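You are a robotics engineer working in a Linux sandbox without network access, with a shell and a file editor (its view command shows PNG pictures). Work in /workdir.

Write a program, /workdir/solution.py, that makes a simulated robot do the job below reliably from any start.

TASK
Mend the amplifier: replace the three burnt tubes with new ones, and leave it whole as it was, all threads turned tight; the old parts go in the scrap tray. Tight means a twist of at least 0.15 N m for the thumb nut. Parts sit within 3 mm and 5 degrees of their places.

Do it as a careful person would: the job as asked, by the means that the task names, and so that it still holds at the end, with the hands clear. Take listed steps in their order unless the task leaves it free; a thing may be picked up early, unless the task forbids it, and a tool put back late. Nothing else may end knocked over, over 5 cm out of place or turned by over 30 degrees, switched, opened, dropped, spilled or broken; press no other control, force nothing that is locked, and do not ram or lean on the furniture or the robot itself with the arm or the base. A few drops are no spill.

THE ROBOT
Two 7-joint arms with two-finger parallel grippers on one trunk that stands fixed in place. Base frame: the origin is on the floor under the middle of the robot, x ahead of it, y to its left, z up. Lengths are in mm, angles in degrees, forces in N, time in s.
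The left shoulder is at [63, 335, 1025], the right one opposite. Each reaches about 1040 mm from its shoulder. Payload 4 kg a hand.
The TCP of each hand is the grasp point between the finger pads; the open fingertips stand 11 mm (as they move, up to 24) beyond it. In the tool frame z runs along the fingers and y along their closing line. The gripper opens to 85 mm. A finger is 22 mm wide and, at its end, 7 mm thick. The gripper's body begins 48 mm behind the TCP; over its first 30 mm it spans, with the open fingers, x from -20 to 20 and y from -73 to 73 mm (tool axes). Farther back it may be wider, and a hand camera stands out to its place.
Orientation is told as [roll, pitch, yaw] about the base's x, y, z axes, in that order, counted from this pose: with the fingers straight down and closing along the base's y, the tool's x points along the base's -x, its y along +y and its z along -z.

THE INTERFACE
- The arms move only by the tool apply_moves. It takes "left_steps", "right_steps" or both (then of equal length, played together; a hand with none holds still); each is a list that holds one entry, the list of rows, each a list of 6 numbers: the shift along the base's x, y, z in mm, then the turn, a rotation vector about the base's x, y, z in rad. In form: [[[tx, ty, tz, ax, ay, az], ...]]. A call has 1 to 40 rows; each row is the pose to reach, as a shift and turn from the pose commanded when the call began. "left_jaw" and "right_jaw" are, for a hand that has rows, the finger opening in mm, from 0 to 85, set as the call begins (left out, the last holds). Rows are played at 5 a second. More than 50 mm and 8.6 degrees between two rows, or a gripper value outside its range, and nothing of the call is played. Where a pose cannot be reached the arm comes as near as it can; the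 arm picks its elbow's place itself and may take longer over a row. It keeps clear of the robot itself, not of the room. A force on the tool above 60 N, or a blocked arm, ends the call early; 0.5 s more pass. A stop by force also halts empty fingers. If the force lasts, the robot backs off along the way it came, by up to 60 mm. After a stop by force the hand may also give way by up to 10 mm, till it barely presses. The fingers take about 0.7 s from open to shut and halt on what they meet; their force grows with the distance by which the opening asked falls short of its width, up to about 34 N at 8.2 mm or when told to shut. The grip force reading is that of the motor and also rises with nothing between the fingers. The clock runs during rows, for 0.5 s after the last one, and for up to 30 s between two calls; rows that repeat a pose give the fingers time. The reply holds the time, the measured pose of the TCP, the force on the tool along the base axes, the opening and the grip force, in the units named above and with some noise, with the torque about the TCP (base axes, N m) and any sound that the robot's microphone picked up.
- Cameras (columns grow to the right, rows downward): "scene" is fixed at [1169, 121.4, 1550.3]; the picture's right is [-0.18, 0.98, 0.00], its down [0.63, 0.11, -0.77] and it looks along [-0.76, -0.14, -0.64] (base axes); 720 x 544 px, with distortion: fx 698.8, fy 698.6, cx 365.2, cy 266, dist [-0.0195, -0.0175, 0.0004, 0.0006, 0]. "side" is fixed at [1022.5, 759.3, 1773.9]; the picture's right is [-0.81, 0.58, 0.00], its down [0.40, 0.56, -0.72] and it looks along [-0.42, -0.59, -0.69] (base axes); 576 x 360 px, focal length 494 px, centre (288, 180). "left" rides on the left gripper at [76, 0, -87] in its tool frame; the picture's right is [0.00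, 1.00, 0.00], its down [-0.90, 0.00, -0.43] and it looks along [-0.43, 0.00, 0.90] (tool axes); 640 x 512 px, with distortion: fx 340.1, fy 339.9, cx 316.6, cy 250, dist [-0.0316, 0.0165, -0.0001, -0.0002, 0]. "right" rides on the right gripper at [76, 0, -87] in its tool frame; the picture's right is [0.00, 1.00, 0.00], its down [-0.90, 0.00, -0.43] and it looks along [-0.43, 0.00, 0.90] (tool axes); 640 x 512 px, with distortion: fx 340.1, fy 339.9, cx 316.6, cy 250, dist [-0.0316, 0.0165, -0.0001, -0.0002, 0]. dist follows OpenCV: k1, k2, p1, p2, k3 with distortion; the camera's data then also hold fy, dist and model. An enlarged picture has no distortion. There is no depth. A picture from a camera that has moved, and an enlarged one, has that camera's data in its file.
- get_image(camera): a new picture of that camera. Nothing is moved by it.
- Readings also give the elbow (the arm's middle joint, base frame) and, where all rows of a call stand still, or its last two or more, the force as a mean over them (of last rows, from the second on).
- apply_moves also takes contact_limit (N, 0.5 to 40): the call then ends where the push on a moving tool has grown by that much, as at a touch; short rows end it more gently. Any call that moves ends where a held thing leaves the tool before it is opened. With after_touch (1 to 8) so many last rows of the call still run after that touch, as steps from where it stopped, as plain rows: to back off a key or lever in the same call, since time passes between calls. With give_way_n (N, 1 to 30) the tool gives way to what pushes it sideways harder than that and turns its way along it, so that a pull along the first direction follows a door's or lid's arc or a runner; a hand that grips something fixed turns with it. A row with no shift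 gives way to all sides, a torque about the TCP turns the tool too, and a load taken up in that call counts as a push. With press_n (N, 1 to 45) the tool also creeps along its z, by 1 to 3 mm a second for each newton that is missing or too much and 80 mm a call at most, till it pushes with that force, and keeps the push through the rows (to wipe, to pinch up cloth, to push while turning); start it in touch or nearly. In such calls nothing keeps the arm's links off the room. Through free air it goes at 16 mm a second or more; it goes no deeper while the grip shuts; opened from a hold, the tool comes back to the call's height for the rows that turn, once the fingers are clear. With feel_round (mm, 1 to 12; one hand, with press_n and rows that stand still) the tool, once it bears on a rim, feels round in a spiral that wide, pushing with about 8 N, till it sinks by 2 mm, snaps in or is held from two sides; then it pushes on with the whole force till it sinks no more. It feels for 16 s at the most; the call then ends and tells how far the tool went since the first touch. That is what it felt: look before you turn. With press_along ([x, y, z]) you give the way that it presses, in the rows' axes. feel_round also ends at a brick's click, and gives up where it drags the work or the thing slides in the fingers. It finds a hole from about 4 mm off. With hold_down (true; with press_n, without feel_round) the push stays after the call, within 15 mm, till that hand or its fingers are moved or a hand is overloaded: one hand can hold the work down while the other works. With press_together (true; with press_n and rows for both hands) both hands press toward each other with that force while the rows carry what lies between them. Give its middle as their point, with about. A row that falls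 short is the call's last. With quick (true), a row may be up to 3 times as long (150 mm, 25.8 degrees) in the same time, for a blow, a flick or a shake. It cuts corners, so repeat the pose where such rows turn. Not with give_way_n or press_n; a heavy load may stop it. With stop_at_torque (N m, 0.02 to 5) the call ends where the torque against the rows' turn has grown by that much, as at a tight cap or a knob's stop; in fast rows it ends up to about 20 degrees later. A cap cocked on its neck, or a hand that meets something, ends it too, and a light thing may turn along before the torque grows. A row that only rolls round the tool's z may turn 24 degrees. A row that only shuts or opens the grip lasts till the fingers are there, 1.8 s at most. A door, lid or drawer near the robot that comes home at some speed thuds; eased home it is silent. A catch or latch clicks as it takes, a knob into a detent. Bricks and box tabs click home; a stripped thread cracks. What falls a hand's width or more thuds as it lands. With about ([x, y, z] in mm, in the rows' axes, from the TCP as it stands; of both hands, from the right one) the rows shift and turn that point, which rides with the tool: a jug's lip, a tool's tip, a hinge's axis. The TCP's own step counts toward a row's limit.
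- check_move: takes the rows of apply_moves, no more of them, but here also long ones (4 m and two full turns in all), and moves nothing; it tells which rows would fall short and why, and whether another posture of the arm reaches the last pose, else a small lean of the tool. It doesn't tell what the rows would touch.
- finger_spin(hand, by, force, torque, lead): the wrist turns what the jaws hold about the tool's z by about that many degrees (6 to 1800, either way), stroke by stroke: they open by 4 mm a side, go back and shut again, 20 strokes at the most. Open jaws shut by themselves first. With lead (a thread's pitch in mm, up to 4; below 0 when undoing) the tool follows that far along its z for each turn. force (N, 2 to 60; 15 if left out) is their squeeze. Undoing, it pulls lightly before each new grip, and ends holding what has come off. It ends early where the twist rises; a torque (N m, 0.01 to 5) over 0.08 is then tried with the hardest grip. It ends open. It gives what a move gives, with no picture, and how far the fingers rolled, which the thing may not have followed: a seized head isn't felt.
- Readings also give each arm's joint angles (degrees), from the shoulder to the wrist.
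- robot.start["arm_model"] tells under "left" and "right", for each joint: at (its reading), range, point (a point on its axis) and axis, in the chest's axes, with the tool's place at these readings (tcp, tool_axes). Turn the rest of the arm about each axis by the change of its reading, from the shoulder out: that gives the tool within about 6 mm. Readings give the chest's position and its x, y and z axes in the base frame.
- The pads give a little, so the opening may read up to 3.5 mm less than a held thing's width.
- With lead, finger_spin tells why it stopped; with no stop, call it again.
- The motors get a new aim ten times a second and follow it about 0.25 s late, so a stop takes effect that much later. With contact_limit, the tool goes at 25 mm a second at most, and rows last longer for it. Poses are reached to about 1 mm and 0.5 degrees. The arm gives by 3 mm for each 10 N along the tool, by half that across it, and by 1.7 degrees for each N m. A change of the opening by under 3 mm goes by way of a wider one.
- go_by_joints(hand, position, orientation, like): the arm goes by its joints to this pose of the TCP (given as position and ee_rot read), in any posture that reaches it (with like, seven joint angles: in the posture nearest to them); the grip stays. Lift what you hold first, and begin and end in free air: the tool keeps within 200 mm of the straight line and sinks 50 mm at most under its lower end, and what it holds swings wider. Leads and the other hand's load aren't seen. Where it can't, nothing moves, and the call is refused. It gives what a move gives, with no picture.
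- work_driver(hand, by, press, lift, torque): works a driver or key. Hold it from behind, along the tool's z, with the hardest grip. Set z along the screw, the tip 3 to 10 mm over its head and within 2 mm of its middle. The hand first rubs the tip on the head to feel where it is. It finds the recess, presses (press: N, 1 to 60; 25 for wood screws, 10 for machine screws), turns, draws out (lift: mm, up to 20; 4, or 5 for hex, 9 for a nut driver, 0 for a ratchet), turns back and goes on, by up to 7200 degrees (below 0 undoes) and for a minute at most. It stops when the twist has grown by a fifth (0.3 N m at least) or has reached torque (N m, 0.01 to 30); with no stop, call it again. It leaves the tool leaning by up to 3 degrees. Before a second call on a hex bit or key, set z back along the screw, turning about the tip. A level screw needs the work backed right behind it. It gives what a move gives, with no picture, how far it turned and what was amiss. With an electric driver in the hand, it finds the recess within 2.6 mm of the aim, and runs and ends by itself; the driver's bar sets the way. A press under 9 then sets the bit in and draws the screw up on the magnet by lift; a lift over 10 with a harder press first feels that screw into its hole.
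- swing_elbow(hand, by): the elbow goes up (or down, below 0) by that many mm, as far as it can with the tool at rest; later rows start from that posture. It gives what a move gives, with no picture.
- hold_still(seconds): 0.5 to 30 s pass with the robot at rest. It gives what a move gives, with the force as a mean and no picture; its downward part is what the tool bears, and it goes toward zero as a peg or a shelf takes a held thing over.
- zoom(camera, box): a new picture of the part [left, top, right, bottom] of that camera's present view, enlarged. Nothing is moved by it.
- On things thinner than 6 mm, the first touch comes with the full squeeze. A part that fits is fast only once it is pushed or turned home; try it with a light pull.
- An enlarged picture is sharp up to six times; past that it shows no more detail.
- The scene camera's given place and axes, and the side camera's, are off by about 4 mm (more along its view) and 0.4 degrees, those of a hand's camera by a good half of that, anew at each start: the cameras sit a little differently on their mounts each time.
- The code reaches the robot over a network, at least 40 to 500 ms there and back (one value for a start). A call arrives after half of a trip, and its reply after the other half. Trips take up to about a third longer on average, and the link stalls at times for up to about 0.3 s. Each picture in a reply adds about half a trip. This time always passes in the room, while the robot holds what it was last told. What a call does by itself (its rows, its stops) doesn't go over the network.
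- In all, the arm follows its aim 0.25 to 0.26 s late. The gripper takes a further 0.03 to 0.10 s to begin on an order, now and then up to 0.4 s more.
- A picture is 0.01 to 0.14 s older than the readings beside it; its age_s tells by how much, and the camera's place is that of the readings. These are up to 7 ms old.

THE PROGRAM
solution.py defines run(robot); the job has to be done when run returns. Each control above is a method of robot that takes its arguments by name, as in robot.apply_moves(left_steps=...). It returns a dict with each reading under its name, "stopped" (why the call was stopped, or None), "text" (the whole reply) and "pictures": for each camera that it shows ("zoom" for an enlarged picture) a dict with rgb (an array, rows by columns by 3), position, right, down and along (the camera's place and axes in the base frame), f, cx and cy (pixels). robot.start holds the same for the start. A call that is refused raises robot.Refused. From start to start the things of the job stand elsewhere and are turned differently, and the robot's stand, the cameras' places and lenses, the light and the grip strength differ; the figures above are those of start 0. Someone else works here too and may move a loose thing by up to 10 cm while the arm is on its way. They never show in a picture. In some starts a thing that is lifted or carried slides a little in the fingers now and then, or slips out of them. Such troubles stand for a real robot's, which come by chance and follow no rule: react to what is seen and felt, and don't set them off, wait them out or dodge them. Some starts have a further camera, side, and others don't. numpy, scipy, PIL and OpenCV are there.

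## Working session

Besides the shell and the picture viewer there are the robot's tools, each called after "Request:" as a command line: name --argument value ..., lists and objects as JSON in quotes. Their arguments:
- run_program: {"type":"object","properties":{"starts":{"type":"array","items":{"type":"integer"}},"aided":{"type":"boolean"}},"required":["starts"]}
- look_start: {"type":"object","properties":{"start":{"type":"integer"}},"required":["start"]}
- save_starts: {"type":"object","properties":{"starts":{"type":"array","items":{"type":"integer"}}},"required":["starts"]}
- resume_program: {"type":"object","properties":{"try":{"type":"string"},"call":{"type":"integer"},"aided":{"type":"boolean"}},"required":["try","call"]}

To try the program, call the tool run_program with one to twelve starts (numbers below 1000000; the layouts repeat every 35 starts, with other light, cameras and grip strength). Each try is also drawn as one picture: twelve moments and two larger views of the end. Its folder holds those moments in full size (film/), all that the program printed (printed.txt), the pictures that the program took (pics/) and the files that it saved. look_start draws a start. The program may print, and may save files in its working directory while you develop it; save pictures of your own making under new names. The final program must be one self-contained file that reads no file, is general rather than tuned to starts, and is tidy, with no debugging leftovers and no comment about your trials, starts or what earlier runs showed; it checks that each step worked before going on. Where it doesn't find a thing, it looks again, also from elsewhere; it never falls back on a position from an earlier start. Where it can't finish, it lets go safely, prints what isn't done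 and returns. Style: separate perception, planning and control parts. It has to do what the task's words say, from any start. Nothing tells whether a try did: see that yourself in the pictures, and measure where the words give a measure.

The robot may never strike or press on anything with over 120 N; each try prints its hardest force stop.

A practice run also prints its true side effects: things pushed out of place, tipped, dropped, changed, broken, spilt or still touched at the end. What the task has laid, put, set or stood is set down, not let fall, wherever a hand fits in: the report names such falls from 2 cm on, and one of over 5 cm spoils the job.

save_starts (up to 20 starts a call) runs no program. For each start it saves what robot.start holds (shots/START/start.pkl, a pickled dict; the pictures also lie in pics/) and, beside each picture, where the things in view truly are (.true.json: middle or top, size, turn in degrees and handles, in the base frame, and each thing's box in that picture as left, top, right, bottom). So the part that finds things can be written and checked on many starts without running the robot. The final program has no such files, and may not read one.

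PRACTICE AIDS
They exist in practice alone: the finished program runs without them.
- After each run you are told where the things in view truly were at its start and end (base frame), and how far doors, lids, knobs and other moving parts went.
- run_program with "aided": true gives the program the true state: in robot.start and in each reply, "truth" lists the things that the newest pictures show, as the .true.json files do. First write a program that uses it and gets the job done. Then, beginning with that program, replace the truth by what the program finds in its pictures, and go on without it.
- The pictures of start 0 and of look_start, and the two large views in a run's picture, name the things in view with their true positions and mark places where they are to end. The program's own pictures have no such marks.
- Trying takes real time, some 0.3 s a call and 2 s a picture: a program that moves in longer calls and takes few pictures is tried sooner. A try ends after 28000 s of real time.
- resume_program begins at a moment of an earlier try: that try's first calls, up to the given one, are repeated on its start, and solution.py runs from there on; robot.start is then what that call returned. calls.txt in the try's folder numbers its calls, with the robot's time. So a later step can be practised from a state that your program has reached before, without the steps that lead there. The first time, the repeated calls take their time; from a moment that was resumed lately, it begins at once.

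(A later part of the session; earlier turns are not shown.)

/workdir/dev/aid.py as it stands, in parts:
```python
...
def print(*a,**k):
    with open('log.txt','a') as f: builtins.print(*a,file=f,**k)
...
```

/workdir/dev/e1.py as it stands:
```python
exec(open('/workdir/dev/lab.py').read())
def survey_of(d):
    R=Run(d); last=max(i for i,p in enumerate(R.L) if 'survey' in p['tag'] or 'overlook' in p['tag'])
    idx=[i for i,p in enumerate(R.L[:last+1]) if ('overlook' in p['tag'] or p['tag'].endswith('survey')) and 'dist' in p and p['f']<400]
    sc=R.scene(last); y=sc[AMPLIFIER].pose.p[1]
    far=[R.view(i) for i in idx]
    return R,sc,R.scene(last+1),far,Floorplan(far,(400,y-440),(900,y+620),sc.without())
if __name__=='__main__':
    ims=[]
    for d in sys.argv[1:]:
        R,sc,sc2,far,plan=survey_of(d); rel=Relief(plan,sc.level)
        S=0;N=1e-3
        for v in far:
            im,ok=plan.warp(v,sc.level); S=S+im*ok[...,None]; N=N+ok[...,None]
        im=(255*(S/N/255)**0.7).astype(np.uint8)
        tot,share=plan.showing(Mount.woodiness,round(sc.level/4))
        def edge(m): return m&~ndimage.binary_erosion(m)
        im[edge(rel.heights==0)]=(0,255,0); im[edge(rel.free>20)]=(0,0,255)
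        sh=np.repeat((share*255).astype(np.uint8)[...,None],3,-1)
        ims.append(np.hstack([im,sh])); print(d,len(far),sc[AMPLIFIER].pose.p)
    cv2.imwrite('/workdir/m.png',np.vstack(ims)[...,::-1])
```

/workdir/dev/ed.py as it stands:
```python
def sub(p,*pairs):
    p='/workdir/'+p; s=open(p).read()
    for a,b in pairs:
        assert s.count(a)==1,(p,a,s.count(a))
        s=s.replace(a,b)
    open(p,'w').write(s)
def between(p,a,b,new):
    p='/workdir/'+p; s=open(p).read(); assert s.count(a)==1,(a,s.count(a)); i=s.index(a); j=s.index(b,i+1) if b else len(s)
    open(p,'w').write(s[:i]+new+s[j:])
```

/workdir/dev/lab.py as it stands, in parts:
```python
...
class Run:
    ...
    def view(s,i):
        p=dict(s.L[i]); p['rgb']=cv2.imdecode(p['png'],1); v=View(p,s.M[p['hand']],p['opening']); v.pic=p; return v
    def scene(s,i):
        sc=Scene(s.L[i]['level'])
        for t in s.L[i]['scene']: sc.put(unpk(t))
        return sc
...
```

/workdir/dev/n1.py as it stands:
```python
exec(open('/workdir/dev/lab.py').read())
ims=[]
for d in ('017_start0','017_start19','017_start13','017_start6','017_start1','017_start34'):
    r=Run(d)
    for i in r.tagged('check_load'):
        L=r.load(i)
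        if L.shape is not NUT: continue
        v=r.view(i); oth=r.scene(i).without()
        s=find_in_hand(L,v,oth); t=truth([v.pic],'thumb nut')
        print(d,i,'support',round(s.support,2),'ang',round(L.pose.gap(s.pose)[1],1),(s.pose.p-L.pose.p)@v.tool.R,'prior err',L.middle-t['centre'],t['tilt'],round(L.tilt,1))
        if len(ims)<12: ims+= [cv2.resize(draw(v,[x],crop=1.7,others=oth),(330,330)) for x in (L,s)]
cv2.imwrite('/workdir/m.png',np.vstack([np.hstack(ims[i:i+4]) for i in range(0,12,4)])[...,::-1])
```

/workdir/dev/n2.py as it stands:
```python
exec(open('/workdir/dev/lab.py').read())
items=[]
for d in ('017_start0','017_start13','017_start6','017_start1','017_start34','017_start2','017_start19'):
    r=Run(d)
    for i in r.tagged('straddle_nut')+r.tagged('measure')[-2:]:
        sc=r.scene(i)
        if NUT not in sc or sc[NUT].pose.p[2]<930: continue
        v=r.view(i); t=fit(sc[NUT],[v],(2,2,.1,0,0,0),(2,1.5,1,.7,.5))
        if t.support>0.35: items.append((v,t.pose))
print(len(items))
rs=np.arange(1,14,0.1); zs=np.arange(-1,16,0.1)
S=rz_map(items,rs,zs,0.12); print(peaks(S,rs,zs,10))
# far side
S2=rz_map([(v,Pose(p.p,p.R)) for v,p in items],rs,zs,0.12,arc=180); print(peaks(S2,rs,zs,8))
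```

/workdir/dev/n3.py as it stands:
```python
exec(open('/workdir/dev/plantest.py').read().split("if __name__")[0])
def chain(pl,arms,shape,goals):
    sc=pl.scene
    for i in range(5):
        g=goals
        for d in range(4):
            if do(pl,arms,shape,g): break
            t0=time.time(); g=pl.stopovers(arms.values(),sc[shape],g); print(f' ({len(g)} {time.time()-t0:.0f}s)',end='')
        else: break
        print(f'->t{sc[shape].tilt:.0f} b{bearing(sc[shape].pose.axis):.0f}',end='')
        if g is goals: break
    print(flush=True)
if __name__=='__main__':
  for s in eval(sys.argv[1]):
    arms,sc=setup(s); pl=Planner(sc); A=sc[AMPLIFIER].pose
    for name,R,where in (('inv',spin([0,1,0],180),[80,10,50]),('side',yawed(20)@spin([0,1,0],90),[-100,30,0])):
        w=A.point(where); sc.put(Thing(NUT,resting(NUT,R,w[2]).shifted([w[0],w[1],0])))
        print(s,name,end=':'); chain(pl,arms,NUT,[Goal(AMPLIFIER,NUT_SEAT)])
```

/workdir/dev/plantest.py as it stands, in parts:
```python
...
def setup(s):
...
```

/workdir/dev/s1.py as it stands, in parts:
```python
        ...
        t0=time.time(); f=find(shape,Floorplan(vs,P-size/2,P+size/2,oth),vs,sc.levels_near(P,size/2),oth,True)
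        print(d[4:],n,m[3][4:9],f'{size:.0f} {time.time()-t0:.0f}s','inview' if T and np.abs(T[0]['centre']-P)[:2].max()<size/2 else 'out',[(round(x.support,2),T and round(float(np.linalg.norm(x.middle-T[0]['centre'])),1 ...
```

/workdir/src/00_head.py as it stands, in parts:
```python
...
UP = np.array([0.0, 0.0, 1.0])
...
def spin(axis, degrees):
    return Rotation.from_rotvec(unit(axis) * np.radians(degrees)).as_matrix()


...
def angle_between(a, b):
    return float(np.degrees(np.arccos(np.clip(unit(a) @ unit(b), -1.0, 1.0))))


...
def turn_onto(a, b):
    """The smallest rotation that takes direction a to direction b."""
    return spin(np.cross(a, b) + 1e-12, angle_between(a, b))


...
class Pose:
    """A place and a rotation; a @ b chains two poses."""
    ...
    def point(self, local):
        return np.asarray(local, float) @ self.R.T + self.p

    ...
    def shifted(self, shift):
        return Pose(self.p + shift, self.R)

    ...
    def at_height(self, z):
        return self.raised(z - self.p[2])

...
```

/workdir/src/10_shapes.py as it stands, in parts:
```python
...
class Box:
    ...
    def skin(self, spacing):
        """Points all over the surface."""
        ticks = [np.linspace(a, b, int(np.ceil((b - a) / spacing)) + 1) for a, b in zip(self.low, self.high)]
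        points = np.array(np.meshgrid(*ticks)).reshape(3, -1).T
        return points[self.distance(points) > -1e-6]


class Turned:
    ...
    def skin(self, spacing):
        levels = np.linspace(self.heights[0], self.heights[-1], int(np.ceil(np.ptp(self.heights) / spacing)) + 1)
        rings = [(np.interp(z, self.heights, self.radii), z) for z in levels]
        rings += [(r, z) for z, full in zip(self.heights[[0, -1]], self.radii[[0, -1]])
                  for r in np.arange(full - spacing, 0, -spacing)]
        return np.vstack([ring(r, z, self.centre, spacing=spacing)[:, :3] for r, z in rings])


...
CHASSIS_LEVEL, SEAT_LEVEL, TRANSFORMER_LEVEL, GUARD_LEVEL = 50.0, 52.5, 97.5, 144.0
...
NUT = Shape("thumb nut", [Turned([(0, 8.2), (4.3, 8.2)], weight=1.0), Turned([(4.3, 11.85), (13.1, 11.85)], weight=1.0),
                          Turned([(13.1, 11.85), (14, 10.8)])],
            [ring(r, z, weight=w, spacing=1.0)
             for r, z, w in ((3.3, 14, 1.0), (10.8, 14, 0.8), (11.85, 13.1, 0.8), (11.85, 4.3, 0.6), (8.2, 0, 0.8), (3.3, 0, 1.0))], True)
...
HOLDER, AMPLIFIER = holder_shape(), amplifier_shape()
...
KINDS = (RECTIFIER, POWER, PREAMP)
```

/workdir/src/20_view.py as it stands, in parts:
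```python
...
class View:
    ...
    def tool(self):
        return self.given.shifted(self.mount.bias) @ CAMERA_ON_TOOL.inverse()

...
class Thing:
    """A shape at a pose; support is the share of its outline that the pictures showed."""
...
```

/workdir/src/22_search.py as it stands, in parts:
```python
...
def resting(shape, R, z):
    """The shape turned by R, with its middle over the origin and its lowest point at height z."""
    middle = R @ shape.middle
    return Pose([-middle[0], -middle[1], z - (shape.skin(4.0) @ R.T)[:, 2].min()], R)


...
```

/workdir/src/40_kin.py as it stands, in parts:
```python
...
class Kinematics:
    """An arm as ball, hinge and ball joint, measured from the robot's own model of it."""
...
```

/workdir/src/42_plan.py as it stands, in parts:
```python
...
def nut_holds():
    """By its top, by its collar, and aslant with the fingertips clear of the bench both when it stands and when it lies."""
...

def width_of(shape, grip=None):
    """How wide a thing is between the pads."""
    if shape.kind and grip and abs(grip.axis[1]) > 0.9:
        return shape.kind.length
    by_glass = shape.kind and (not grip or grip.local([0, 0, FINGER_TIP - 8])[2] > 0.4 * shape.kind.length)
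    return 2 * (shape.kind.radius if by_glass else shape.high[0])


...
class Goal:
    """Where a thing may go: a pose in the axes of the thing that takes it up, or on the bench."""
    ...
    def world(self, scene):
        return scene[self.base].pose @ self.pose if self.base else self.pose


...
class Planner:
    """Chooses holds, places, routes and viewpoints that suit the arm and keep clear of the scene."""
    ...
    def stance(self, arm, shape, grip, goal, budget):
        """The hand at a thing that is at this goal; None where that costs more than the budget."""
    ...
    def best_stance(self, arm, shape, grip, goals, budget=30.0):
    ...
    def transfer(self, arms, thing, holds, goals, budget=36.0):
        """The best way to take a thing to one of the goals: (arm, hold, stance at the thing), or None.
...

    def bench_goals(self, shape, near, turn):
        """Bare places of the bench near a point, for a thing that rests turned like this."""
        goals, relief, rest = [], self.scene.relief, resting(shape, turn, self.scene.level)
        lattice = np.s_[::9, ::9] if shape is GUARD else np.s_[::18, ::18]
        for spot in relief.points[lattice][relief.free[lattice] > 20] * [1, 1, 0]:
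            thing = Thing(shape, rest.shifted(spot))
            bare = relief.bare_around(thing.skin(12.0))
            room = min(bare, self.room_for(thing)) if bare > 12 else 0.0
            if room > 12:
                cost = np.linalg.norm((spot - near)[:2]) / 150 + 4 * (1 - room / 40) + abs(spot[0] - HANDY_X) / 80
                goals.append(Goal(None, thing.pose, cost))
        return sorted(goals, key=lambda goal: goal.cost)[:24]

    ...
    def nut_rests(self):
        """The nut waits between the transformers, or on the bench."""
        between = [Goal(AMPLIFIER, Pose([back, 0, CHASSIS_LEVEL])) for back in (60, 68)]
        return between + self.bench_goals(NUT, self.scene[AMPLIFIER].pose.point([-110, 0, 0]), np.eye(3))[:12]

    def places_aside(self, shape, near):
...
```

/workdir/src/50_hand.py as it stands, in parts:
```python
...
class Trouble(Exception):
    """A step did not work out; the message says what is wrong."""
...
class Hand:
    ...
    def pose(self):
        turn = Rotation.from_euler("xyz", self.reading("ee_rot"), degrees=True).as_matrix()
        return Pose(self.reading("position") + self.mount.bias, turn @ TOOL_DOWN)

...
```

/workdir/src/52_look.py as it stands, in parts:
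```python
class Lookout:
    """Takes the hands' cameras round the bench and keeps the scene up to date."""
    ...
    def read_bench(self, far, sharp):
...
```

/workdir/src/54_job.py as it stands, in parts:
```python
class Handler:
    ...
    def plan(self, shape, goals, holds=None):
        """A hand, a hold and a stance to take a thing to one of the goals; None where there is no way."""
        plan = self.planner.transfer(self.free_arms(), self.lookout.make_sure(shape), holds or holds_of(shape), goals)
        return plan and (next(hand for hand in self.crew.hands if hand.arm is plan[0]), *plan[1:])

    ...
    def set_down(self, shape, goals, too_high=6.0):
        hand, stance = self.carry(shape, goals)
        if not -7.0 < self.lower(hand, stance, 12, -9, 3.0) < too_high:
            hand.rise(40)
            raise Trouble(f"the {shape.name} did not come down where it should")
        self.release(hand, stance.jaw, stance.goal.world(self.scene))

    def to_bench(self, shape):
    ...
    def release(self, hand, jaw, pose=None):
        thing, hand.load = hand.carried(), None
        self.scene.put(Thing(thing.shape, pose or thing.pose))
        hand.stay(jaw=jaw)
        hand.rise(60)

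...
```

```bash
cd /workdir && sed -n 12,46p runs/026_start19/log.txt | cut -c1-220; echo; sed -n 36,52p runs/026_start33/log.txt | cut -c1-220; echo ...; grep -n "STEP screw" -A40 runs/026_start33/log.txt | cut -c1-220;  grep -n "STEP screw" -A40 runs/026_start19/log.txt | cut -c1-220
```

```text
124 STEP unscrew the thumb nut
124  plan 0s thumb nut 14 arm-1 lean3 c0.8+3.9 jaw42 tilt3
148  confirm#28 <thumb nut [651.1 -51.8 951. ] tilt0 b-6.8 s0.60 ERR[ 0.1  0.2 -0. ] tilt0> moved [ 0.  -0.2  0. ]
156  at thumb nut right [650.3 -52.1 969.7] [ 27.  50.   4.  43.  -2.  84. 164.]
231    finger_spin right ['fingers rolled: -710.0']  [650.1 -52.9 971.1] 34.7
301    finger_spin right ['fingers rolled: -730.0']  [649.9 -52.7 972.2] 34.7
371    finger_spin right ['fingers rolled: -730.0'] it has come off its thread and is still held [650.1 -52.9 979.1] 22.9
388  inhand#29 <thumb nut [ 615.1 -275.8  888.1] tilt5 b75.1 s0.53 ERR[0.1 0.2 0.1] tilt4> foot [ 1.4  0.1 -1.7] ang4.8 prior ERR[ 0.4  0.9 -1.6] tilt4
388  over thumb nut right [ 615.9 -276.2  824.3] tilt5 c9.4 jaw42 op22.9 [ 21.  42.  29.  75. -20.  68. -96.]
394  lowered [ 0.2  0.1 28.2]
396 TROUBLE Trouble the thumb nut did not come down where it should ['<module>', 'run', 'run', 'run', 'persist', 'set_down']
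398  inhand#30 <thumb nut [ 616.3 -273.7  887.1] tilt0 b74.8 s0.53 ERR[0.3 0.3 0.1] tilt1> foot [ 0.   0.  -0.1] ang0.1 prior ERR[0.4 0.3 0. ] tilt1
398  over thumb nut right [ 616.  -276.1  824.2] tilt5 c9.9 jaw42 op22.9 [ 17.  41.  26.  77. -24.  66. -92.]
404  lowered [-1.2  0.6 27.1]
406 TROUBLE Trouble the thumb nut did not come down where it should ['<module>', 'run', 'run', 'run', 'persist', 'set_down']
412  inhand#31 <thumb nut [ 616.8 -274.8  886.1] tilt0 b-150.1 s0.49 ERR[0.8 1.2 0.1] tilt1> foot [ 0.  0. -0.] ang0.0 prior ERR[0.7 1.2 0.1] tilt1
412  over thumb nut right [ 616.3 -275.2  824.2] tilt5 c9.9 jaw42 op22.9 [ 5. 44. -3. 68.  4. 72. 21.]
424  lowered [ 0.5 -0.1  0.8]
424  release thumb nut [ 0.5 -0.1  0.8] [ 0.7 -0.1  0.3]
428  plan 0s thumb nut 14 arm-1 lean0 c0.0+0.0 jaw42 tilt0
430  confirm#32 <thumb nut [ 615.7 -275.6  807. ] tilt0 b-150.0 s0.52 ERR[-0.3  0.4 -0. ] tilt0> moved [-0.3 -0.1  0. ]
439  at thumb nut right [ 615.5 -274.8  825.6] [ 3. 46. -4. 80.  4. 54. 22.]
449  inhand#33 <thumb nut [ 618.2 -274.4  887.5] tilt0 b74.9 s0.56 ERR[0.2 0.6 0.5] tilt1> foot [-0.2  0.1 -0.2] ang0.0 prior ERR[0.3 0.4 0.3] tilt1
449  over thumb nut right [ 616.1 -275.8  825.8] tilt0 c1.8 jaw42 op22.8 [ 20.  42.  27.  75. -19.  68. -97.]
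458  lowered [-1.1 -0.9  0.4]
458  release thumb nut [-1.  -0.9  0.4] [-1.1  0.3  0.1]
462 STEP take off the guard
462  plan 0s guard 2 arm-1 lean25 c3.1+0.2 jaw70 tilt25
470  confirm#34 <guard [651.2 -51.9 938.4] tilt0 b-6.7 s0.57 ERR[0.2 1.1 0.4] tilt0> moved [ 0.1 -0.3 -0. ]
477  at guard right [648.1 -80.9 948.5] [ -0.  46. -25.  65.  -6.  62.  69.]
484  confirm#35 <amplifier [673.6 -54.5 880. ] tilt0 b-6.8 s0.51 ERR[-0.9  0.4 -0. ] tilt0> moved [-0.3 -0.2  0. ]
484  inhand#36 <guard [722.9 -59.7 936. ] tilt0 b-14.2 s0.43 ERR[-0.1  1.3  1. ] tilt1> foot [-0.3 -0.   0.2] ang0.2 prior ERR[-0.1  1.5  1.4] tilt1
484  over guard right [715.1 -88.4 912.3] tilt25 c0.6 jaw70 op52.0 [  2.  53. -22.  51.  -5.  66.  63.]
495  lowered [0.4 0.  0.2]
495  release guard [0.3 0.1 0.2] [ 0.4  0.7 -0.5]

445  release thumb nut  [-0.4 -0.3  0.2]
472  find#37 4s thumb nut <thumb nut [618.6 154.3 806.4] tilt1 b-0.0 s0.64 ERR[-0.4  0.3 -0.6] tilt0>
472  plan 1s thumb nut 14 arm1 lean0 c0.0+0.0 jaw42 tilt2
481  confirm#37 <thumb nut [618.8 154.3 806.3] tilt2 b-0.1 s0.50 ERR[-0.2  0.3 -0.7] tilt0> moved [ 0.  -0.1  0. ]
489  at thumb nut left [618.3 154.2 825.1] [ 47.  62.  65.  75. -55.  75. -43.]
498  inhand#38 <thumb nut [615.6 150.7 887. ] tilt0 b150.2 s0.50 ERR[-0.4  0.7 -1. ] tilt2> foot [-0.2  0.  -0.3] ang0.1 prior ERR[-0.3  0.6 -1.3] tilt2
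498  over thumb nut left [616.1 151.9 825.3] tilt0 c2.3 jaw42 op23.2 [ 41.  50.  50.  68. -38.  77.  36.]
508  lowered [ 1.  -0.5 -0.8]
508  release thumb nut [ 1.2 -0.5 -0.8] [-0.2  0.2  0.8]
512 STEP take off the guard
512  plan 0s guard 2 arm1 lean25 c1.0+0.2 jaw70 tilt25
515  confirm#39 <guard [653.8 -56.2 937.9] tilt0 b21.4 s0.51 ERR[-0.2  0.8 -0.1] tilt0> moved [ 0.   0.1 -0. ]
519  at guard left [652.6 -52.3 946.9] [ 41.  49.  35.  61. -50.  65.  66.]
525  confirm#40 <amplifier [675.2 -48.  879.4] tilt0 b21.5 s0.37 ERR[-0.3  0.2 -0.6] tilt0> moved [ 0.  -0.1  0. ]
525  inhand#41 <guard [719.7 -30.4 933.7] tilt0 b14.0 s0.47 ERR[-0.3  0.6 -0.3] tilt1> foot [0.4 0.  0.2] ang0.1 prior ERR[-0.4  1.  -0.3] tilt1
525  over guard left [719.7 -25.6 911.4] tilt25 c0.8 jaw70 op52.1 [ 29.  59.  32.  38. -51.  78.  69.]
535  lowered [-0.1  0.5  0.2]
...
139:1051 STEP screw the thumb nut tight
140-1051  plan 1s thumb nut 1 arm1 lean8 c2.0+0.0 jaw42 tilt8
141-1055  confirm#91 <thumb nut [617.2 151.2 806.6] tilt0 b150.0 s0.58 ERR[ 0.2  0.2 -0.4] tilt0> moved [ 1.2 -0.8 -0. ]
142-1063  at thumb nut left [614.7 152.3 826.5] [14. 44. -4. 84.  2. 44. 12.]
143-1071  confirm#92 <amplifier [674.9 -47.7 879.6] tilt0 b21.5 s0.54 ERR[-0.7  0.5 -0.4] tilt0> moved [ 0.9  0.  -0. ]
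144-1071  inhand#93 <thumb nut [651.2 -56.3 982.4] tilt0 b141.2 s0.51 ERR[-0.8  0.7 -1.6] tilt0> foot [-0.4 -0.  -0.4] ang0.0 prior ERR[-0.4  0.4 -1.9] tilt0
145-1071  over thumb nut left [651.8 -54.8 970.6] tilt8 c3.6 jaw42 op23.0 [32. 57. -5. 23.  3. 92.  5.]
146-1080  lowered [-0.   0.4  5.5]
147-1080  release thumb nut [-0.1  0.3 -0.5] [ 0.  -1.1  1. ]
148-1084  plan 1s thumb nut 1 arm-1 lean3 c0.8+0.7 jaw42 tilt3
149-1095  confirm#94 <thumb nut [653.6 -56.2 956.6] tilt0 b141.5 s0.57 ERR[-0.4  0.8 -0.4] tilt0> moved [ 0.2 -0.1 -0. ]
150-1102  at thumb nut right [652.9 -56.1 975.8] [ 18.  52. -20.  41.  16.  86. -10.]
151-1166    finger_spin right ['fingers rolled: 880.0']  [653.8 -56.6 973.2] 35.5
152-1238    finger_spin right ['fingers rolled: 900.0']  [653.8 -57.1 971.6] 35.5
153-1290    finger_spin right ['fingers rolled: 398.0'] the twist at the wrist rose to the torque asked for [653.5 -56.9 971. ] 35.5
154-1293    apply_moves right [] stopped in row 3 (right hand): the torque grew by the amount asked; the commanded pose is now the measured one [653.5 -57.  971.1] 24.3
155-1294  resists True [-0.03, -0.01, 0.02]
156-1311  measure#97 <thumb nut [653.3 -56.3 950.8] tilt0 b21.5 s0.63 ERR[-0.7  0.7 -0.2] tilt0> local [ -0.2  -0.1 144.3] 0.1
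157-1311 STEP take the right hand clear
158-1319 STEP take the left hand clear
159-1319 END cpu 81.99110030899999
135:1053 STEP screw the thumb nut tight
136-1053  plan 1s thumb nut 1 arm-1 lean3 c0.8+0.0 jaw42 tilt3
137-1059  confirm#90 <thumb nut [ 615.5 -275.1  807. ] tilt0 b75.0 s0.56 ERR[0.5 0.9 0. ] tilt0> moved [-0.5  0.5  0. ]
138-1068  at thumb nut right [ 616.7 -275.7  827. ] [ -3.  48. -14.  76.  10.  60. -42.]
139-1082  confirm#91 <amplifier [673.6 -54.4 880.1] tilt0 b-6.8 s0.43 ERR[-0.9  0.5  0.1] tilt0> moved [ 0.6 -0.6 -0.1]
140-1082  inhand#92 <thumb nut [651.7 -50.2 983.4] tilt2 b7.8 s0.53 ERR[-0.3  0.8  0.4] tilt2> foot [0.3 0.1 0.2] ang0.0 prior ERR[-0.   0.7  0.6] tilt2
141-1082  over thumb nut right [650.1 -51.9 970.9] tilt3 c3.7 jaw42 op23.0 [ 11.  55. -54.  41.  45.  92. 145.]
142-1092  lowered [-0.4  0.1 14.6]
143-1095    apply_moves right ['the right tool went since the first touch: [-0.3, -0.6, -8.4]'] stopped in row 2 (right hand): it sank and bears again, or is held from two sides; the commanded pose is now t [649.2 -52.4 
144-1096  release thumb nut [-0.9 -0.5  0.2] [ 0.4 -0.4 -0.4]
145-1100  plan 0s thumb nut 1 arm-1 lean3 c0.8+2.2 jaw42 tilt3
146-1102  confirm#93 <thumb nut [650.9 -51.8 957.2] tilt0 b8.2 s0.62 ERR[-0.1  0.2  0.2] tilt0> moved [ 0.1 -0.1  0. ]
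147-1109  at thumb nut right [650.5 -51.5 975.8] [ 12.  57. -52.  40.  44.  92. 146.]
148-1176    finger_spin right ['fingers rolled: 1030.0']  [649.6 -52.5 970.5] 34.9
149-1250    finger_spin right ['fingers rolled: 920.0']  [649.4 -52.6 968.6] 34.9
150-1298    finger_spin right ['fingers rolled: 225.0'] the twist at the wrist rose to the torque asked for [649.2 -53.1 969. ] 34.9
151-1304    apply_moves right [] stopped in row 10 (right hand): the torque grew by the amount asked; the commanded pose is now the measured on [649.  -53.  968.8] 22.6
152-1305  resists True [0.01, -0.01, 0.0]
153-1316  measure#96 <thumb nut [650.9 -51.8 951.4] tilt0 b-6.8 s0.65 ERR[-0.1  0.2  0.4] tilt0> local [  0.1  -0.1 144.3] 0.2
154-1316 STEP take the right hand clear
155-1322 STEP take the left hand clear
156-1322 END cpu 64.877652918
```

```bash
cd /workdir && cat src/40_kin.py; diff backup/src_024/54_job.py src/54_job.py; grep -h "plan .*thumb nut\|over thumb nut" runs/024_start702/log.txt runs/024_start719/log.txt runs/019_start45/log.txt runs/019_start40/log.txt runs/020_start47/log.txt
```

```text
# ======================================================================================
# Planning
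# ======================================================================================

class Kinematics:
    """An arm as ball, hinge and ball joint, measured from the robot's own model of it."""

    ELBOW_SWINGS = (20.0, 35.0, 5.0, 50.0, 65.0)

    def __init__(self, model, chest):
        axes, points = np.array(model["axis"], float), np.array(model["point"], float)
        self.limits = np.array(model["range"], float)
        self.shoulder = chest.point([points[0][0], points[0][1], points[1][2]])
        self.outward = np.sign(self.shoulder[1])
        self.upper = abs((points[3] - points[1]) @ axes[2])
        self.fore = abs((points[5] - points[3]) @ axes[4])
        self.hand = np.linalg.norm(np.array(model["tcp"]) - points[5])
        straighten, self.signs = np.eye(3), np.ones(7)
        for i, (axis, reading) in enumerate(zip(axes, model["at"])):
            self.signs[i] = np.sign((straighten @ axis)[1 if i % 2 else 2])
            straighten = straighten @ spin(axis, -reading)
        self.flange = straighten @ np.array(model["tool_axes"], float).T

    def wrist(self, pose):
        return pose.p - self.hand * pose.axis

    def slack(self, pose):
        """How much farther the wrist could go from the shoulder."""
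        return self.upper + self.fore - np.linalg.norm(self.wrist(pose) - self.shoulder)

    def tool_rotation(self, joints):
        R = np.eye(3)
        for i, angle in enumerate(np.asarray(joints) * self.signs):
            R = R @ spin([0, 1, 0] if i % 2 else UP, angle)
        return R @ self.flange

    def solve(self, pose, swing):
        """Joint angles with the elbow swung outward by this angle from its highest place."""
        line = self.wrist(pose) - self.shoulder
        span = min(np.linalg.norm(line), self.upper + self.fore - 0.5)
        line = unit(line)
        high = unit(UP - line * line[2])
        aside = np.cos(np.radians(swing)) * high + np.sin(np.radians(swing)) * self.outward * np.cross(high, line)
        along = (span ** 2 + self.upper ** 2 - self.fore ** 2) / (2 * span)
        elbow = along * line + np.sqrt(max(self.upper ** 2 - along ** 2, 0.0)) * aside
        upper, fore, hinge = unit(elbow), unit(span * line - elbow), np.cross(aside, line)
        first = np.column_stack([np.cross(hinge, upper), hinge, upper])
        last = np.column_stack([np.cross(hinge, fore), hinge, fore]).T @ pose.R @ self.flange.T
        angles = self._ball(first) + [angle_between(upper, fore)] + self._ball(last)
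        return np.array(angles) * self.signs

    @staticmethod
    def _ball(R):
        return list(np.degrees([np.arctan2(R[1, 2], R[0, 2]), np.arccos(np.clip(R[2, 2], -1, 1)),
                                np.arctan2(R[2, 1], -R[2, 0])]))

    def margin(self, joints):
        """Degrees that are left to the nearest joint limit, or to a straight wrist."""
        room = np.minimum(joints - self.limits[:, 0], self.limits[:, 1] - joints)
        return min(np.delete(room, 3).min(), self.limits[3, 1] - joints[3], abs(joints[5]) - 5.0)

    def posture(self, poses):
        """The elbow swing that suits all these poses best: (margin, joints at the first pose)."""
        best = None
        for rank, swing in enumerate(self.ELBOW_SWINGS):
            joints = [self.solve(pose, swing) for pose in poses]
            margin = min(self.margin(q) for q in joints)
            if best is None or min(margin, 25.0) - 2 * rank > best[0]:
                best = (min(margin, 25.0) - 2 * rank, margin, joints[0])
            if margin > 23.0:
                break
        return best[1], best[2]

    def comfort(self, poses):
        """Above zero where the arm can take all these poses; the larger, the easier."""
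        slack = min(self.slack(pose) for pose in poses) - 8.0
        return slack if slack < 0 else min(slack / 2, self.posture(poses)[0] - 5.0, self.roll_margin(poses[0]) - 3.0)

    def roll_margin(self, pose):
        """Degrees that are left to the last joint, wherever the arm chooses to put its elbow."""
        first, second = (self.solve(pose, swing)[6] for swing in (0.0, 45.0))
        return self.limits[6, 1] - max(abs(first), abs(first + wrapped(second - first)))

    def within_reach(self, pose):
        """The pose, with the hand tipped toward the shoulder as far as is needed to reach it."""
        axis = np.cross(pose.axis, pose.p - self.shoulder)
        for tip in np.arange(0.0, 40.0, 2.0):
            tipped = Pose(pose.p, spin(axis, tip) @ pose.R)
            if self.slack(tipped) > 14.0:
                break
        return tipped

    def winding(self, start, goal, roll_now, other_way=False):
        """Waypoints on a straight line that turn the way round that the wrist's range should allow, or the other way."""
        first, last = self.posture([start])[1], self.posture([goal])[1]
        first[6] += 360.0 * round((roll_now - first[6]) / 360.0)
        swing = turn_onto(start.axis, goal.axis)
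        roll = np.degrees(rotvec(goal.R @ (swing @ start.R).T) @ goal.axis)
        turns = [self.tool_rotation(first + (last - first) * share) for share in np.linspace(0, 1, 9)]
        expected = sum(np.degrees(rotvec(b @ a.T) @ b[:, 2]) for a, b in zip(turns, turns[1:]))
        roll += 360.0 * round((expected - roll) / 360.0)
        roll -= 360.0 * np.sign(roll) * other_way
        count = int(max(abs(roll) / 25.0, start.gap(goal)[0] / 40.0, angle_between(start.axis, goal.axis) / 12.0)) + 1
        return [Pose(start.p + (goal.p - start.p) * s, from_rotvec(rotvec(swing) * s) @ start.R @ yawed(roll * s))
                for s in np.arange(count + 1) / count]
105,106c105
<         near = self.scene[AMPLIFIER].middle
<         self.set_down(shape, [goal for turn in resting_turns(shape) for goal in self.planner.bench_goals(shape, near, turn)])
---
>         self.set_down(shape, self.planner.bench_rests(shape))
138c137,138
<     UPRIGHT_HOLD = nut_holds()[0]
---
>     NUT_HOLDS = nut_holds()[:3]
>     NUT_GRIP = NUT_HOLDS[0].grip
174a175,176
>                 if isinstance(last, Hemmed):
>                     self.make_room(last.shape)
180,183d181
<             except Hemmed as hemmed:
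<                 last = hemmed
<                 if not self.make_room(hemmed.shape):
<                     break
195c193,196
<         """Deal with a thing that no hand can take. Gives whether the step is worth another try.
---
>         """If it is the guard that keeps the hands from a thing, move the guard, and take the thing to a free place."""
>         def free_with(guard_pose):
>             with self.scene.supposing(GUARD, guard_pose):
>                 return self.handler.plan(shape, self.planner.bench_rests(shape))
197,198d197
<         If it has fallen on the amplifier, the guard goes to the bench, and so does a nut that the guard would hem in again.
<         """
200,203c199,206
<         if shape is GUARD or not {GUARD, shape} <= {rider.shape for rider in self.scene.riders(AMPLIFIER)}:
<             self.lookout.doubt(self.scene[shape])
<             return True
<         return not any(self.persist(self.handler.to_bench, part) for part in ((GUARD, NUT) if shape is NUT else (GUARD,)))
---
>         thing = self.lookout.make_sure(shape)
>         if shape is GUARD or free_with(self.lookout.make_sure(GUARD).pose) or not free_with(None):
>             return self.lookout.doubt(thing)
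>         if free_with(self.scene[AMPLIFIER].pose @ GUARD_SEAT):
>             self.put_on_guard()
>         else:
>             self.handler.to_bench(GUARD)
>         self.handler.to_bench(shape)
240c243
<         plan = self.handler.plan(NUT, goals, [self.UPRIGHT_HOLD])
---
>         plan = self.handler.plan(NUT, goals, self.NUT_HOLDS)
248c251
<         lowest = (self.scene[AMPLIFIER].pose @ NUT_SEAT @ self.UPRIGHT_HOLD.grip.inverse()).p
---
>         lowest = (self.scene[AMPLIFIER].pose @ NUT_SEAT @ self.NUT_GRIP.inverse()).p
250c253
<         hand.settle(Pose(self.scene[NUT].pose.at_height(z).p, turn_onto(hand.pose.axis, -UP) @ hand.pose.R))
---
>         hand.settle(hand.arm.within_reach(Pose(self.scene[NUT].pose.at_height(z).p, turn_onto(hand.pose.axis, -UP) @ hand.pose.R)))
260c263
<                     return self.handler.lift(hand, NUT, self.UPRIGHT_HOLD.grip)
---
>                     return self.handler.lift(hand, NUT, self.NUT_GRIP)
301c304,308
<         self.handler.set_down(GUARD, GUARD_RESTS)
---
>         if self.crew.holder_of(GUARD) or self.covers_tubes(self.lookout.make_sure(GUARD)):
>             self.handler.set_down(GUARD, GUARD_RESTS)
> 
>     def covers_tubes(self, guard):
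>         return self.scene.is_on(guard, AMPLIFIER) and self.scene[AMPLIFIER].pose.local(guard.middle)[0] < 60
326c333,335
<         for kind in sorted((kind for kind in self.sockets if kind.burnt not in still_in), key=self.hardship):
---
>         due = sorted((kind for kind in self.sockets if kind.burnt not in still_in), key=self.hardship)
>         put_off = [kind for kind in due if self.persist(self.put_in, kind)]
>         for kind in put_off:
335a345
>             self.take_off_guard()
344a355
>         self.take_off_guard()
115  plan 2s thumb nut 14 arm1 lean0 c0.0+3.8 jaw42 tilt0
367  over thumb nut left [579.9 256.4 829.3] tilt2 c2.5 jaw42 op23.9 [-14.  42. -40.  81.  28.  66. 105.]
952  plan 1s thumb nut 1 arm1 lean0 c0.0+0.0 jaw42 tilt0
984  over thumb nut left [630.3 -22.9 970.7] tilt0 c3.6 jaw42 op24.0 [ 24.  59. -41.  24.  35. 100. 146.]
998  plan 2s thumb nut 1 arm-1 lean0 c0.0+1.5 jaw42 tilt0
112  plan 1s thumb nut 14 arm-1 lean0 c0.0+3.8 jaw42 tilt0
375  over thumb nut right [580.9  83.8 826.2] tilt0 c3.9 jaw42 op24.2 [ 32.  59. -24.  40.  20.  84. 133.]
964  plan 3s thumb nut 1 arm-1 lean8 c2.0+0.0 jaw42 tilt8
993  over thumb nut right [648.2 -52.8 971.4] tilt8 c1.7 jaw42 op24.2 [ 15.  50. -37.  46.  34.  86. 132.]
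1007  plan 1s thumb nut 1 arm-1 lean0 c0.0+1.9 jaw42 tilt0
98  plan 2s thumb nut 14 arm-1 lean0 c0.0+2.7 jaw42 tilt0
356  over thumb nut right [ 580.2 -164.8  827.7] tilt0 c3.4 jaw42 op22.8 [  1.  43. -31.  76.  22.  67. 146.]
906  plan 3s thumb nut 1 arm-1 lean0 c0.0+1.4 jaw42 tilt0
935  over thumb nut right [ 660.8 -113.7  970.3] tilt0 c2.4 jaw42 op23.9 [  25.   50.   19.   37.  -14.   94. -123.]
949  plan 1s thumb nut 1 arm-1 lean0 c0.0+0.8 jaw42 tilt0
140  plan 1s thumb nut 14 arm-1 lean0 c0.0+2.0 jaw42 tilt0
411  over thumb nut right [686.5 -84.  878.6] tilt0 c2.9 jaw33 op23.5 [ 20.  58.  -3.  37.   3.  85. -17.]
1034  plan 2s thumb nut 1 arm-1 lean0 c0.0+3.6 jaw33 tilt0
1062  over thumb nut right [619.2 -90.1 971.2] tilt0 c2.1 jaw42 op23.5 [  22.   44.   -4.   48.    3.   88. -124.]
1079  plan 1s thumb nut 1 arm-1 lean0 c0.0+0.0 jaw42 tilt0
120  plan 2s thumb nut 14 arm1 lean0 c0.0+4.1 jaw42 tilt0
381  over thumb nut left [610.6 249.2 826.7] tilt0 c2.3 jaw42 op24.2 [-10.  45. -36.  74.  26.  69. 123.]
978  plan 1s thumb nut 1 arm1 lean0 c0.0+0.0 jaw42 tilt0
1003  over thumb nut left [623.  -31.1 970.7] tilt0 c3.5 jaw42 op24.1 [ 23.  62. -64.  26.  56. 103. 127.]
1018  plan 1s thumb nut 1 arm-1 lean0 c0.0+0.7 jaw42 tilt0
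```

```bash
cd /workdir && cat > /tmp/p.py <<'EOF'
exec(open('/workdir/dev/ed.py').read())
sub('src/54_job.py',('''        plan = self.handler.plan(NUT, goals, self.NUT_HOLDS)
''','''        plan = self.handler.plan(NUT, goals, self.NUT_HOLDS[:1]) or self.handler.plan(NUT, goals, self.NUT_HOLDS)
'''))
sub('src/42_plan.py',('''    def bench_goals(self, shape, near, turn):''','''    def bench_goals(self, shape, near, turn, count=24):'''),
('''                goals.append(Goal(None, thing.pose, cost))
        return sorted(goals, key=lambda goal: goal.cost)[:24]''','''                goals.append(Goal(None, thing.pose, cost))
        return sorted(goals, key=lambda goal: goal.cost)[:count]'''),
('''        """The nut waits between the transformers, or on the bench."""
        between = [Goal(AMPLIFIER, Pose([back, 0, CHASSIS_LEVEL])) for back in (60, 68)]
        return between + self.bench_goals(NUT, self.scene[AMPLIFIER].pose.point([-110, 0, 0]), np.eye(3))[:12]
''','''        """The nut waits between the transformers, or on the bench to either side."""
        between = [Goal(AMPLIFIER, Pose([back, 0, CHASSIS_LEVEL])) for back in (60, 68)]
        front = self.scene[AMPLIFIER].pose.point([-110, 0, 0])
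        bench = self.bench_goals(NUT, front, np.eye(3), None)
        return sum(([goal for goal in bench if side * (goal.pose.p[1] - front[1]) > 0][:8] for side in (-1, 1)), between)
'''))
EOF
python /tmp/p.py; cat dev/g1.py; ls runs | grep -E '^(01[4-9]|02)' | while read d; do [ -f runs/$d/log.pkl ] && echo -n "$d:$(( ${d##*start} % 35 )) "; done
```

```text
exec(open("/workdir/dev/n3.py").read().rsplit("if __name__",1)[0])
def real(d,index=-1):
    R=Run(d); s=int(d.split('start')[-1])
    arms,_=setup(s%35)
    far=[R.view(i) for i,p in enumerate(R.L[:40]) if ('overlook' in p['tag'] or p['tag'].endswith('survey')) and 'dist' in p]
    first=[i for i,p in enumerate(R.L) if 'recheck' in p['tag']][0]
    s0=R.scene(first); y=s0[AMPLIFIER].pose.p[1]
    plan=Floorplan(far,(400,y-440),(900,y+620),[t for t in s0.without() if t.shape is AMPLIFIER or s0.is_on(t,AMPLIFIER)])
    sc=R.scene(index); sc.relief=Relief(plan,sc.level)
    for sh in (AMPLIFIER,TRAY,HOLDER):
        if sh in s0: sc.relief.erase(s0[sh])
    return R,arms,sc
if __name__=='__main__':
  for d in sys.argv[1:]:
    d=os.path.basename(d); R,arms,sc=real(d); pl=Planner(sc); print(d,end=':')
    sc.put(Thing(GUARD,sc[AMPLIFIER].pose@GUARD_SEAT)); sc.drop(NUT)
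    goals=[g for y in (0,90,45,135) for g in pl.bench_goals(GUARD,sc[GUARD].middle,yawed(y))]
    print(len(goals),end='')
    p=do(pl,arms,GUARD,goals)
    if p: print(sc[GUARD].pose.p,sc[GUARD].pose.yaw,end=''); do(pl,arms,GUARD,[Goal(AMPLIFIER,GUARD_SEAT)])
    sc.put(Thing(GUARD,sc[AMPLIFIER].pose@GUARD_SEAT))
    pass
    print(flush=True)
014_start17:17 014_start22:22 014_start25:25 014_start26:26 014_start29:29 014_start4:4 015_start0:0 015_start1:1 016_start0:0 016_start19:19 017_start0:0 017_start1:1 017_start13:13 017_start19:19 017_start2:2 017_start34:34 017_start6:6 018_start37:2 018_start44:9 018_start50:15 018_start54:19 018_start63:28 018_start65:30 018_start68:33 018_start69:34 019_start100:30 019_start38:3 019_start40:5 019_start43:8 019_start45:10 019_start52:17 019_start53:18 019_start55:20 019_start81:11 019_start85:15 020_start39:4 020_start42:7 020_start47:12 020_start49:14 020_start51:16 020_start56:21 020_start57:22 020_start58:23 020_start59:24 020_start60:25 022_start3:3 022_start4:4 022_start5:5 022_start60:25 023_start3:3 023_start7:7 024_start61:26 024_start62:27 024_start64:29 024_start67:32 024_start700:0 024_start701:1 024_start702:2 024_start713:13 024_start719:19 024_start728:28 024_start731:31 025_start1:1 025_start19:19 025_start25:25 025_start32:32 025_start33:33 026_start19:19 026_start33:33 
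```

```bash
cd /workdir && grep -n "def setup" -A12 dev/n3.py dev/n2.py dev/n1.py 2>/dev/null | head -30; sed -i 's/sc.relief=Relief(plan,sc.level)$/sc.relief=Relief(plan,sc.level,plan.bench_corner(sc.level,s0[AMPLIFIER].pose.p))/' dev/g1.py; cat > dev/e4.py <<'EOF'
exec(open("/workdir/dev/n3.py").read().rsplit("if __name__",1)[0])
exec(open('/workdir/dev/e1.py').read().split("if __name__")[0].split("\n",1)[1])
import types
for d in sys.argv[1:]:
    R,sc,sc2,far,plan=survey_of(d); arms,_=setup(int(d.split('start')[-1])%35)
    last=max(i for i,p in enumerate(R.L) if 'survey' in p['tag'] or 'overlook' in p['tag'])
    sharp=[R.view(i) for i,p in enumerate(R.L[:last+1]) if p['tag'].endswith('survey') and p['f']>400]
    crew=types.SimpleNamespace(hands=[types.SimpleNamespace(mount=m) for m in R.M.values()])
    pl=Planner(sc); Lookout(crew,pl).read_bench(far,sharp)
    A={a:1.0*(a.outward<0) for a in (arms if not isinstance(arms,dict) or not isinstance(next(iter(arms)),str) else arms.values())}
    goals=pl.nut_rests(); p=pl.transfer(A,sc[NUT],nut_holds()[:1],goals)
    s=p and pl.best_stance(p[0],NUT,p[1].grip,goals)
    miss=[k.name for k in KINDS if k.new not in sc or (k.new in sc2 and np.linalg.norm(sc[k.new].middle-sc2[k.new].middle)>3)]
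    print(d,sc[NUT].pose.p[:2].round(),len(goals),p and (p[0].outward,round(p[2].cost,1),s.goal.base is not None,s.tool.p.round(),round(s.cost,1)),miss,flush=True)
EOF
A="024_start700 024_start701 024_start702 019_start38 020_start39 019_start40 017_start6 020_start42 019_start43 018_start44 019_start45 019_start81 020_start47 024_start713 020_start49 019_start85 020_start51 019_start52"
B="019_start53 024_start719 019_start55 020_start56 020_start57 020_start58 020_start59 020_start60 024_start61 024_start62 024_start728 024_start64 019_start100 024_start731 024_start67 026_start33 018_start69"
(python dev/e4.py $A > /tmp/a4.txt 2>&1 & python dev/e4.py $B > /tmp/b4.txt 2>&1; wait); cat /tmp/a4.txt /tmp/b4.txt | sed 's/np.float64//g'
```

```text
024_start700 [601. -10.] 10 ((1.0), (2.6), False, array([616., 378., 827.]), (3.0)) []
024_start701 [565. -15.] 10 ((1.0), (2.0), False, array([688., 265., 827.]), (3.2)) []
024_start702 [630. -24.] 14 ((1.0), (3.8), False, array([616., 256., 826.]), (2.7)) []
019_start38 [ 555. -150.] 11 ((-1.0), (2.0), True, array([ 623., -152.,  876.]), (3.0)) []
020_start39 [564. -88.] 10 ((-1.0), (2.0), True, array([631., -82., 877.]), (3.0)) []
019_start40 [619. -90.] 12 ((-1.0), (2.0), True, array([687., -84., 878.]), (3.7)) []
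017_start6 [ 551. -112.] 10 ((-1.0), (2.0), True, array([618., -98., 877.]), (3.0)) []
020_start42 [ 596. -106.] 10 ((-1.0), (2.0), True, array([663., -98., 877.]), (3.0)) []
019_start43 [ 604. -142.] 17 ((-1.0), (2.0), True, array([ 672., -138.,  876.]), (3.0)) []
018_start44 [623. -83.] 16 ((-1.0), (2.0), True, array([691., -89., 877.]), (3.8)) []
019_start45 [ 661. -115.] 11 ((-1.0), (2.7), True, array([ 728., -102.,  876.]), (5.7)) []
019_start81 [609. -30.] 18 ((-1.0), (2.1), False, array([ 544., -218.,  827.]), (3.9)) []
020_start47 [622. -31.] 12 ((1.0), (4.1), False, array([616., 249., 826.]), (2.2)) []
024_start713 [594. -53.] 12 ((-1.0), (2.0), True, array([662., -48., 876.]), (3.2)) []
020_start49 [ 610. -113.] 13 ((-1.0), (2.0), True, array([ 678., -112.,  877.]), (3.0)) []
019_start85 [ 598. -132.] 16 ((-1.0), (2.0), True, array([ 666., -128.,  877.]), (3.0)) []
020_start51 [ 607. -153.] 15 ((-1.0), (2.0), True, array([ 672., -132.,  876.]), (3.0)) []
019_start52 [ 544. -146.] 12 ((-1.0), (2.0), True, array([ 612., -149.,  876.]), (3.0)) []
019_start53 [ 609. -102.] 18 ((-1.0), (2.1), True, array([675., -90., 878.]), (3.1)) []
024_start719 [652. -52.] 10 ((-1.0), (3.8), True, array([711., -59., 875.]), (7.0)) []
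019_start55 [ 580. -157.] 13 ((-1.0), (2.0), True, array([ 648., -154.,  875.]), (3.0)) []
020_start56 [532. -52.] 12 ((1.0), (2.0), False, array([652., 156., 827.]), (2.4)) []
020_start57 [528. -17.] 10 ((1.0), (2.0), False, array([544., 191., 828.]), (2.9)) []
020_start58 [600.  15.] 17 ((1.0), (2.1), False, array([580., 259., 825.]), (2.4)) []
020_start59 [ 606. -150.] 12 ((-1.0), (2.0), True, array([ 673., -158.,  877.]), (3.0)) []
020_start60 [535. -19.] 10 ((1.0), (2.0), True, array([603., -15., 876.]), (3.0)) []
024_start61 [606. -45.] 10 ((-1.0), (2.0), True, array([672., -31., 876.]), (4.2)) []
024_start62 [553. -93.] 11 ((-1.0), (2.0), True, array([ 620., -105.,  876.]), (3.0)) []
024_start728 [ 545. -109.] 11 ((-1.0), (2.0), True, array([ 613., -118.,  877.]), (3.0)) []
024_start64 [542.   1.] 12 ((1.0), (2.0), True, array([610.,  -4., 877.]), (3.0)) []
019_start100 [552. -85.] 13 ((-1.0), (2.0), True, array([619., -97., 876.]), (3.0)) []
024_start731 [558.  69.] 18 ((1.0), (2.0), True, array([624.,  55., 876.]), (3.0)) []
024_start67 [546.  -3.] 10 ((1.0), (2.0), False, array([652., 277., 827.]), (2.7)) []
026_start33 [654. -56.] 10 None []
018_start69 [621.  -6.] 10 ((1.0), (3.8), False, array([616., 418., 827.]), (3.0)) []
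```

```bash
cd /workdir && grep -h "thumb nut" runs/018_start68/log.txt | cut -c1-160 | head -8; cat > /tmp/p.py <<'EOF'
exec(open('/workdir/dev/ed.py').read())
sub('src/42_plan.py',('''        """The nut waits between the transformers, or on the bench to either side."""
        between = [Goal(AMPLIFIER, Pose([back, 0, CHASSIS_LEVEL])) for back in (60, 68)]
''','''        """The nut waits between the transformers, or on the bench to either side. Far off, it is set down a little tipped."""
        between = [Goal(AMPLIFIER, resting(NUT, spin([0, 1, 0], -tip), CHASSIS_LEVEL).shifted([back, 0, 0]), tip / 3)
                   for tip in (0, 6, 12) for back in (60, 68)]
'''),
('''def width_of(shape, grip=None):''','''def righted(thing):
    """The pose of a thing that is let go; if it is only a little tipped, it comes to stand on its foot."""
    if thing.tilt > 15:
        return thing.pose
    return Pose(thing.pose.p, turn_onto(thing.pose.axis, UP) @ thing.pose.R).at_height(thing.skin()[:, 2].min() - thing.shape.low[2])


def width_of(shape, grip=None):'''))
sub('src/54_job.py',('''            raise Trouble(f"the {shape.name} did not come down where it should")
        self.release(hand, stance.jaw, stance.goal.world(self.scene))
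''','''            raise Trouble(f"the {shape.name} did not come down where it should")
        self.release(hand, stance.jaw, righted(Thing(shape, stance.goal.world(self.scene))))
'''))
sub('dev/e4.py',("    print(d,sc[NUT]","""    for less in (15,32):
        old=Kinematics.slack
        for a in A: a.slack=lambda pose,a=a: old(a,pose)-less
        q=pl.transfer(A,sc[NUT],nut_holds()[:1],goals) or pl.transfer(A,sc[NUT],nut_holds()[:3],goals)
        t=q and pl.best_stance(q[0],NUT,nut_holds()[0].grip,goals)
        miss.append((q and round(q[1].cost*4),t and round(angle_between(t.tool.axis,-UP))))
        for a in A: del a.slack
    if s: miss.append(round(angle_between(s.tool.axis,-UP))); miss.append(righted(Thing(NUT,s.goal.world(sc))).p[2].round(1))
    print(d,sc[NUT]"""))
EOF
python /tmp/p.py; sed -n 1,116p src/00_head.py | grep -n "def at_height" -A3
(python dev/e4.py 026_start33 018_start68 024_start719 019_start45 024_start702 > /tmp/a4.txt 2>&1 & python dev/e4.py 020_start47 018_start69 018_start44 019_start81 024_start61 024_start700 > /tmp/b4.txt 2>&1; wait); cat /tmp/a4.txt /tmp/b4.txt | sed 's/np.float64//g'
```

```text
135 STEP take off the thumb nut
135  plan 1s thumb nut 14 arm-1 lean0 c0.0+3.9 jaw42 tilt0
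170  confirm#28 <thumb nut [654.3 -56.  950.9] tilt0 b21.2 s0.60 ERR[ 0.3  1.  -0.1] tilt0> moved [-0.3  0.1  0. ]
176  at thumb nut right [654.3 -56.2 970.1] [  22.   54.   -9.   34.    7.   92. -156.]
390  inhand#29 <thumb nut [581.5 136.8 885.9] tilt2 b-104.9 s0.40 ERR[0.5 1.8 0.9] tilt3> foot [1.1 0.  0.8] ang0.0 prior ERR[0.1 0.8 1.7] tilt3
390  over thumb nut right [579.7 132.8 826.7] tilt0 c4.5 jaw42 op23.6 [40. 63. -8. 28.  8. 87. 31.]
402  release thumb nut [ 0.7 -0.5  1.2] [-0.7 -0.1 -0.5]
1037 STEP screw the thumb nut tight
97:    def at_height(self, z):
98-        return self.raised(z - self.p[2])
99-
100-    def toward(self, other, share):
026_start33 [654. -56.] 14 ((-1.0), (3.9), True, array([715., -32., 876.]), (24.3)) [(0, 6), (None, None), 6, (849.6)]
018_start68 [655. -56.] 14 ((-1.0), (3.9), True, array([716., -32., 877.]), (24.4)) [(0, 6), (None, None), 6, (849.8)]
024_start719 [652. -52.] 14 ((-1.0), (3.8), True, array([711., -59., 875.]), (7.0)) [(0, 6), (None, None), 0, (849.5)]
019_start45 [ 661. -115.] 15 ((-1.0), (2.7), True, array([ 728., -102.,  876.]), (5.7)) [(0, 0), (0, 0), 0, (849.9)]
024_start702 [630. -24.] 18 ((1.0), (3.8), False, array([616., 256., 826.]), (2.7)) [(0, 6), (None, None), 0, (800.2)]
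020_start47 [622. -31.] 16 ((1.0), (4.1), False, array([616., 249., 826.]), (2.2)) [(0, 0), (0, 0), 0, (800.3)]
018_start69 [621.  -6.] 14 ((1.0), (3.8), False, array([616., 418., 827.]), (3.0)) [(0, 0), (3, 0), 0, (800.8)]
018_start44 [623. -83.] 20 ((-1.0), (2.0), True, array([691., -89., 877.]), (3.8)) [(0, 0), (0, 0), 0, (850.8)]
019_start81 [609. -30.] 22 ((1.0), (4.1), True, array([669., -30., 877.]), (7.2)) [(0, 0), (0, 0), 0, (850.8)]
024_start61 [606. -45.] 14 ((-1.0), (2.0), True, array([672., -31., 876.]), (4.2)) [(0, 0), (0, 0), 0, (849.6)]
024_start700 [601. -10.] 14 ((1.0), (2.6), True, array([668.,  -4., 877.]), (4.4)) [(0, 0), (0, 0), 0, (851.0)]
```

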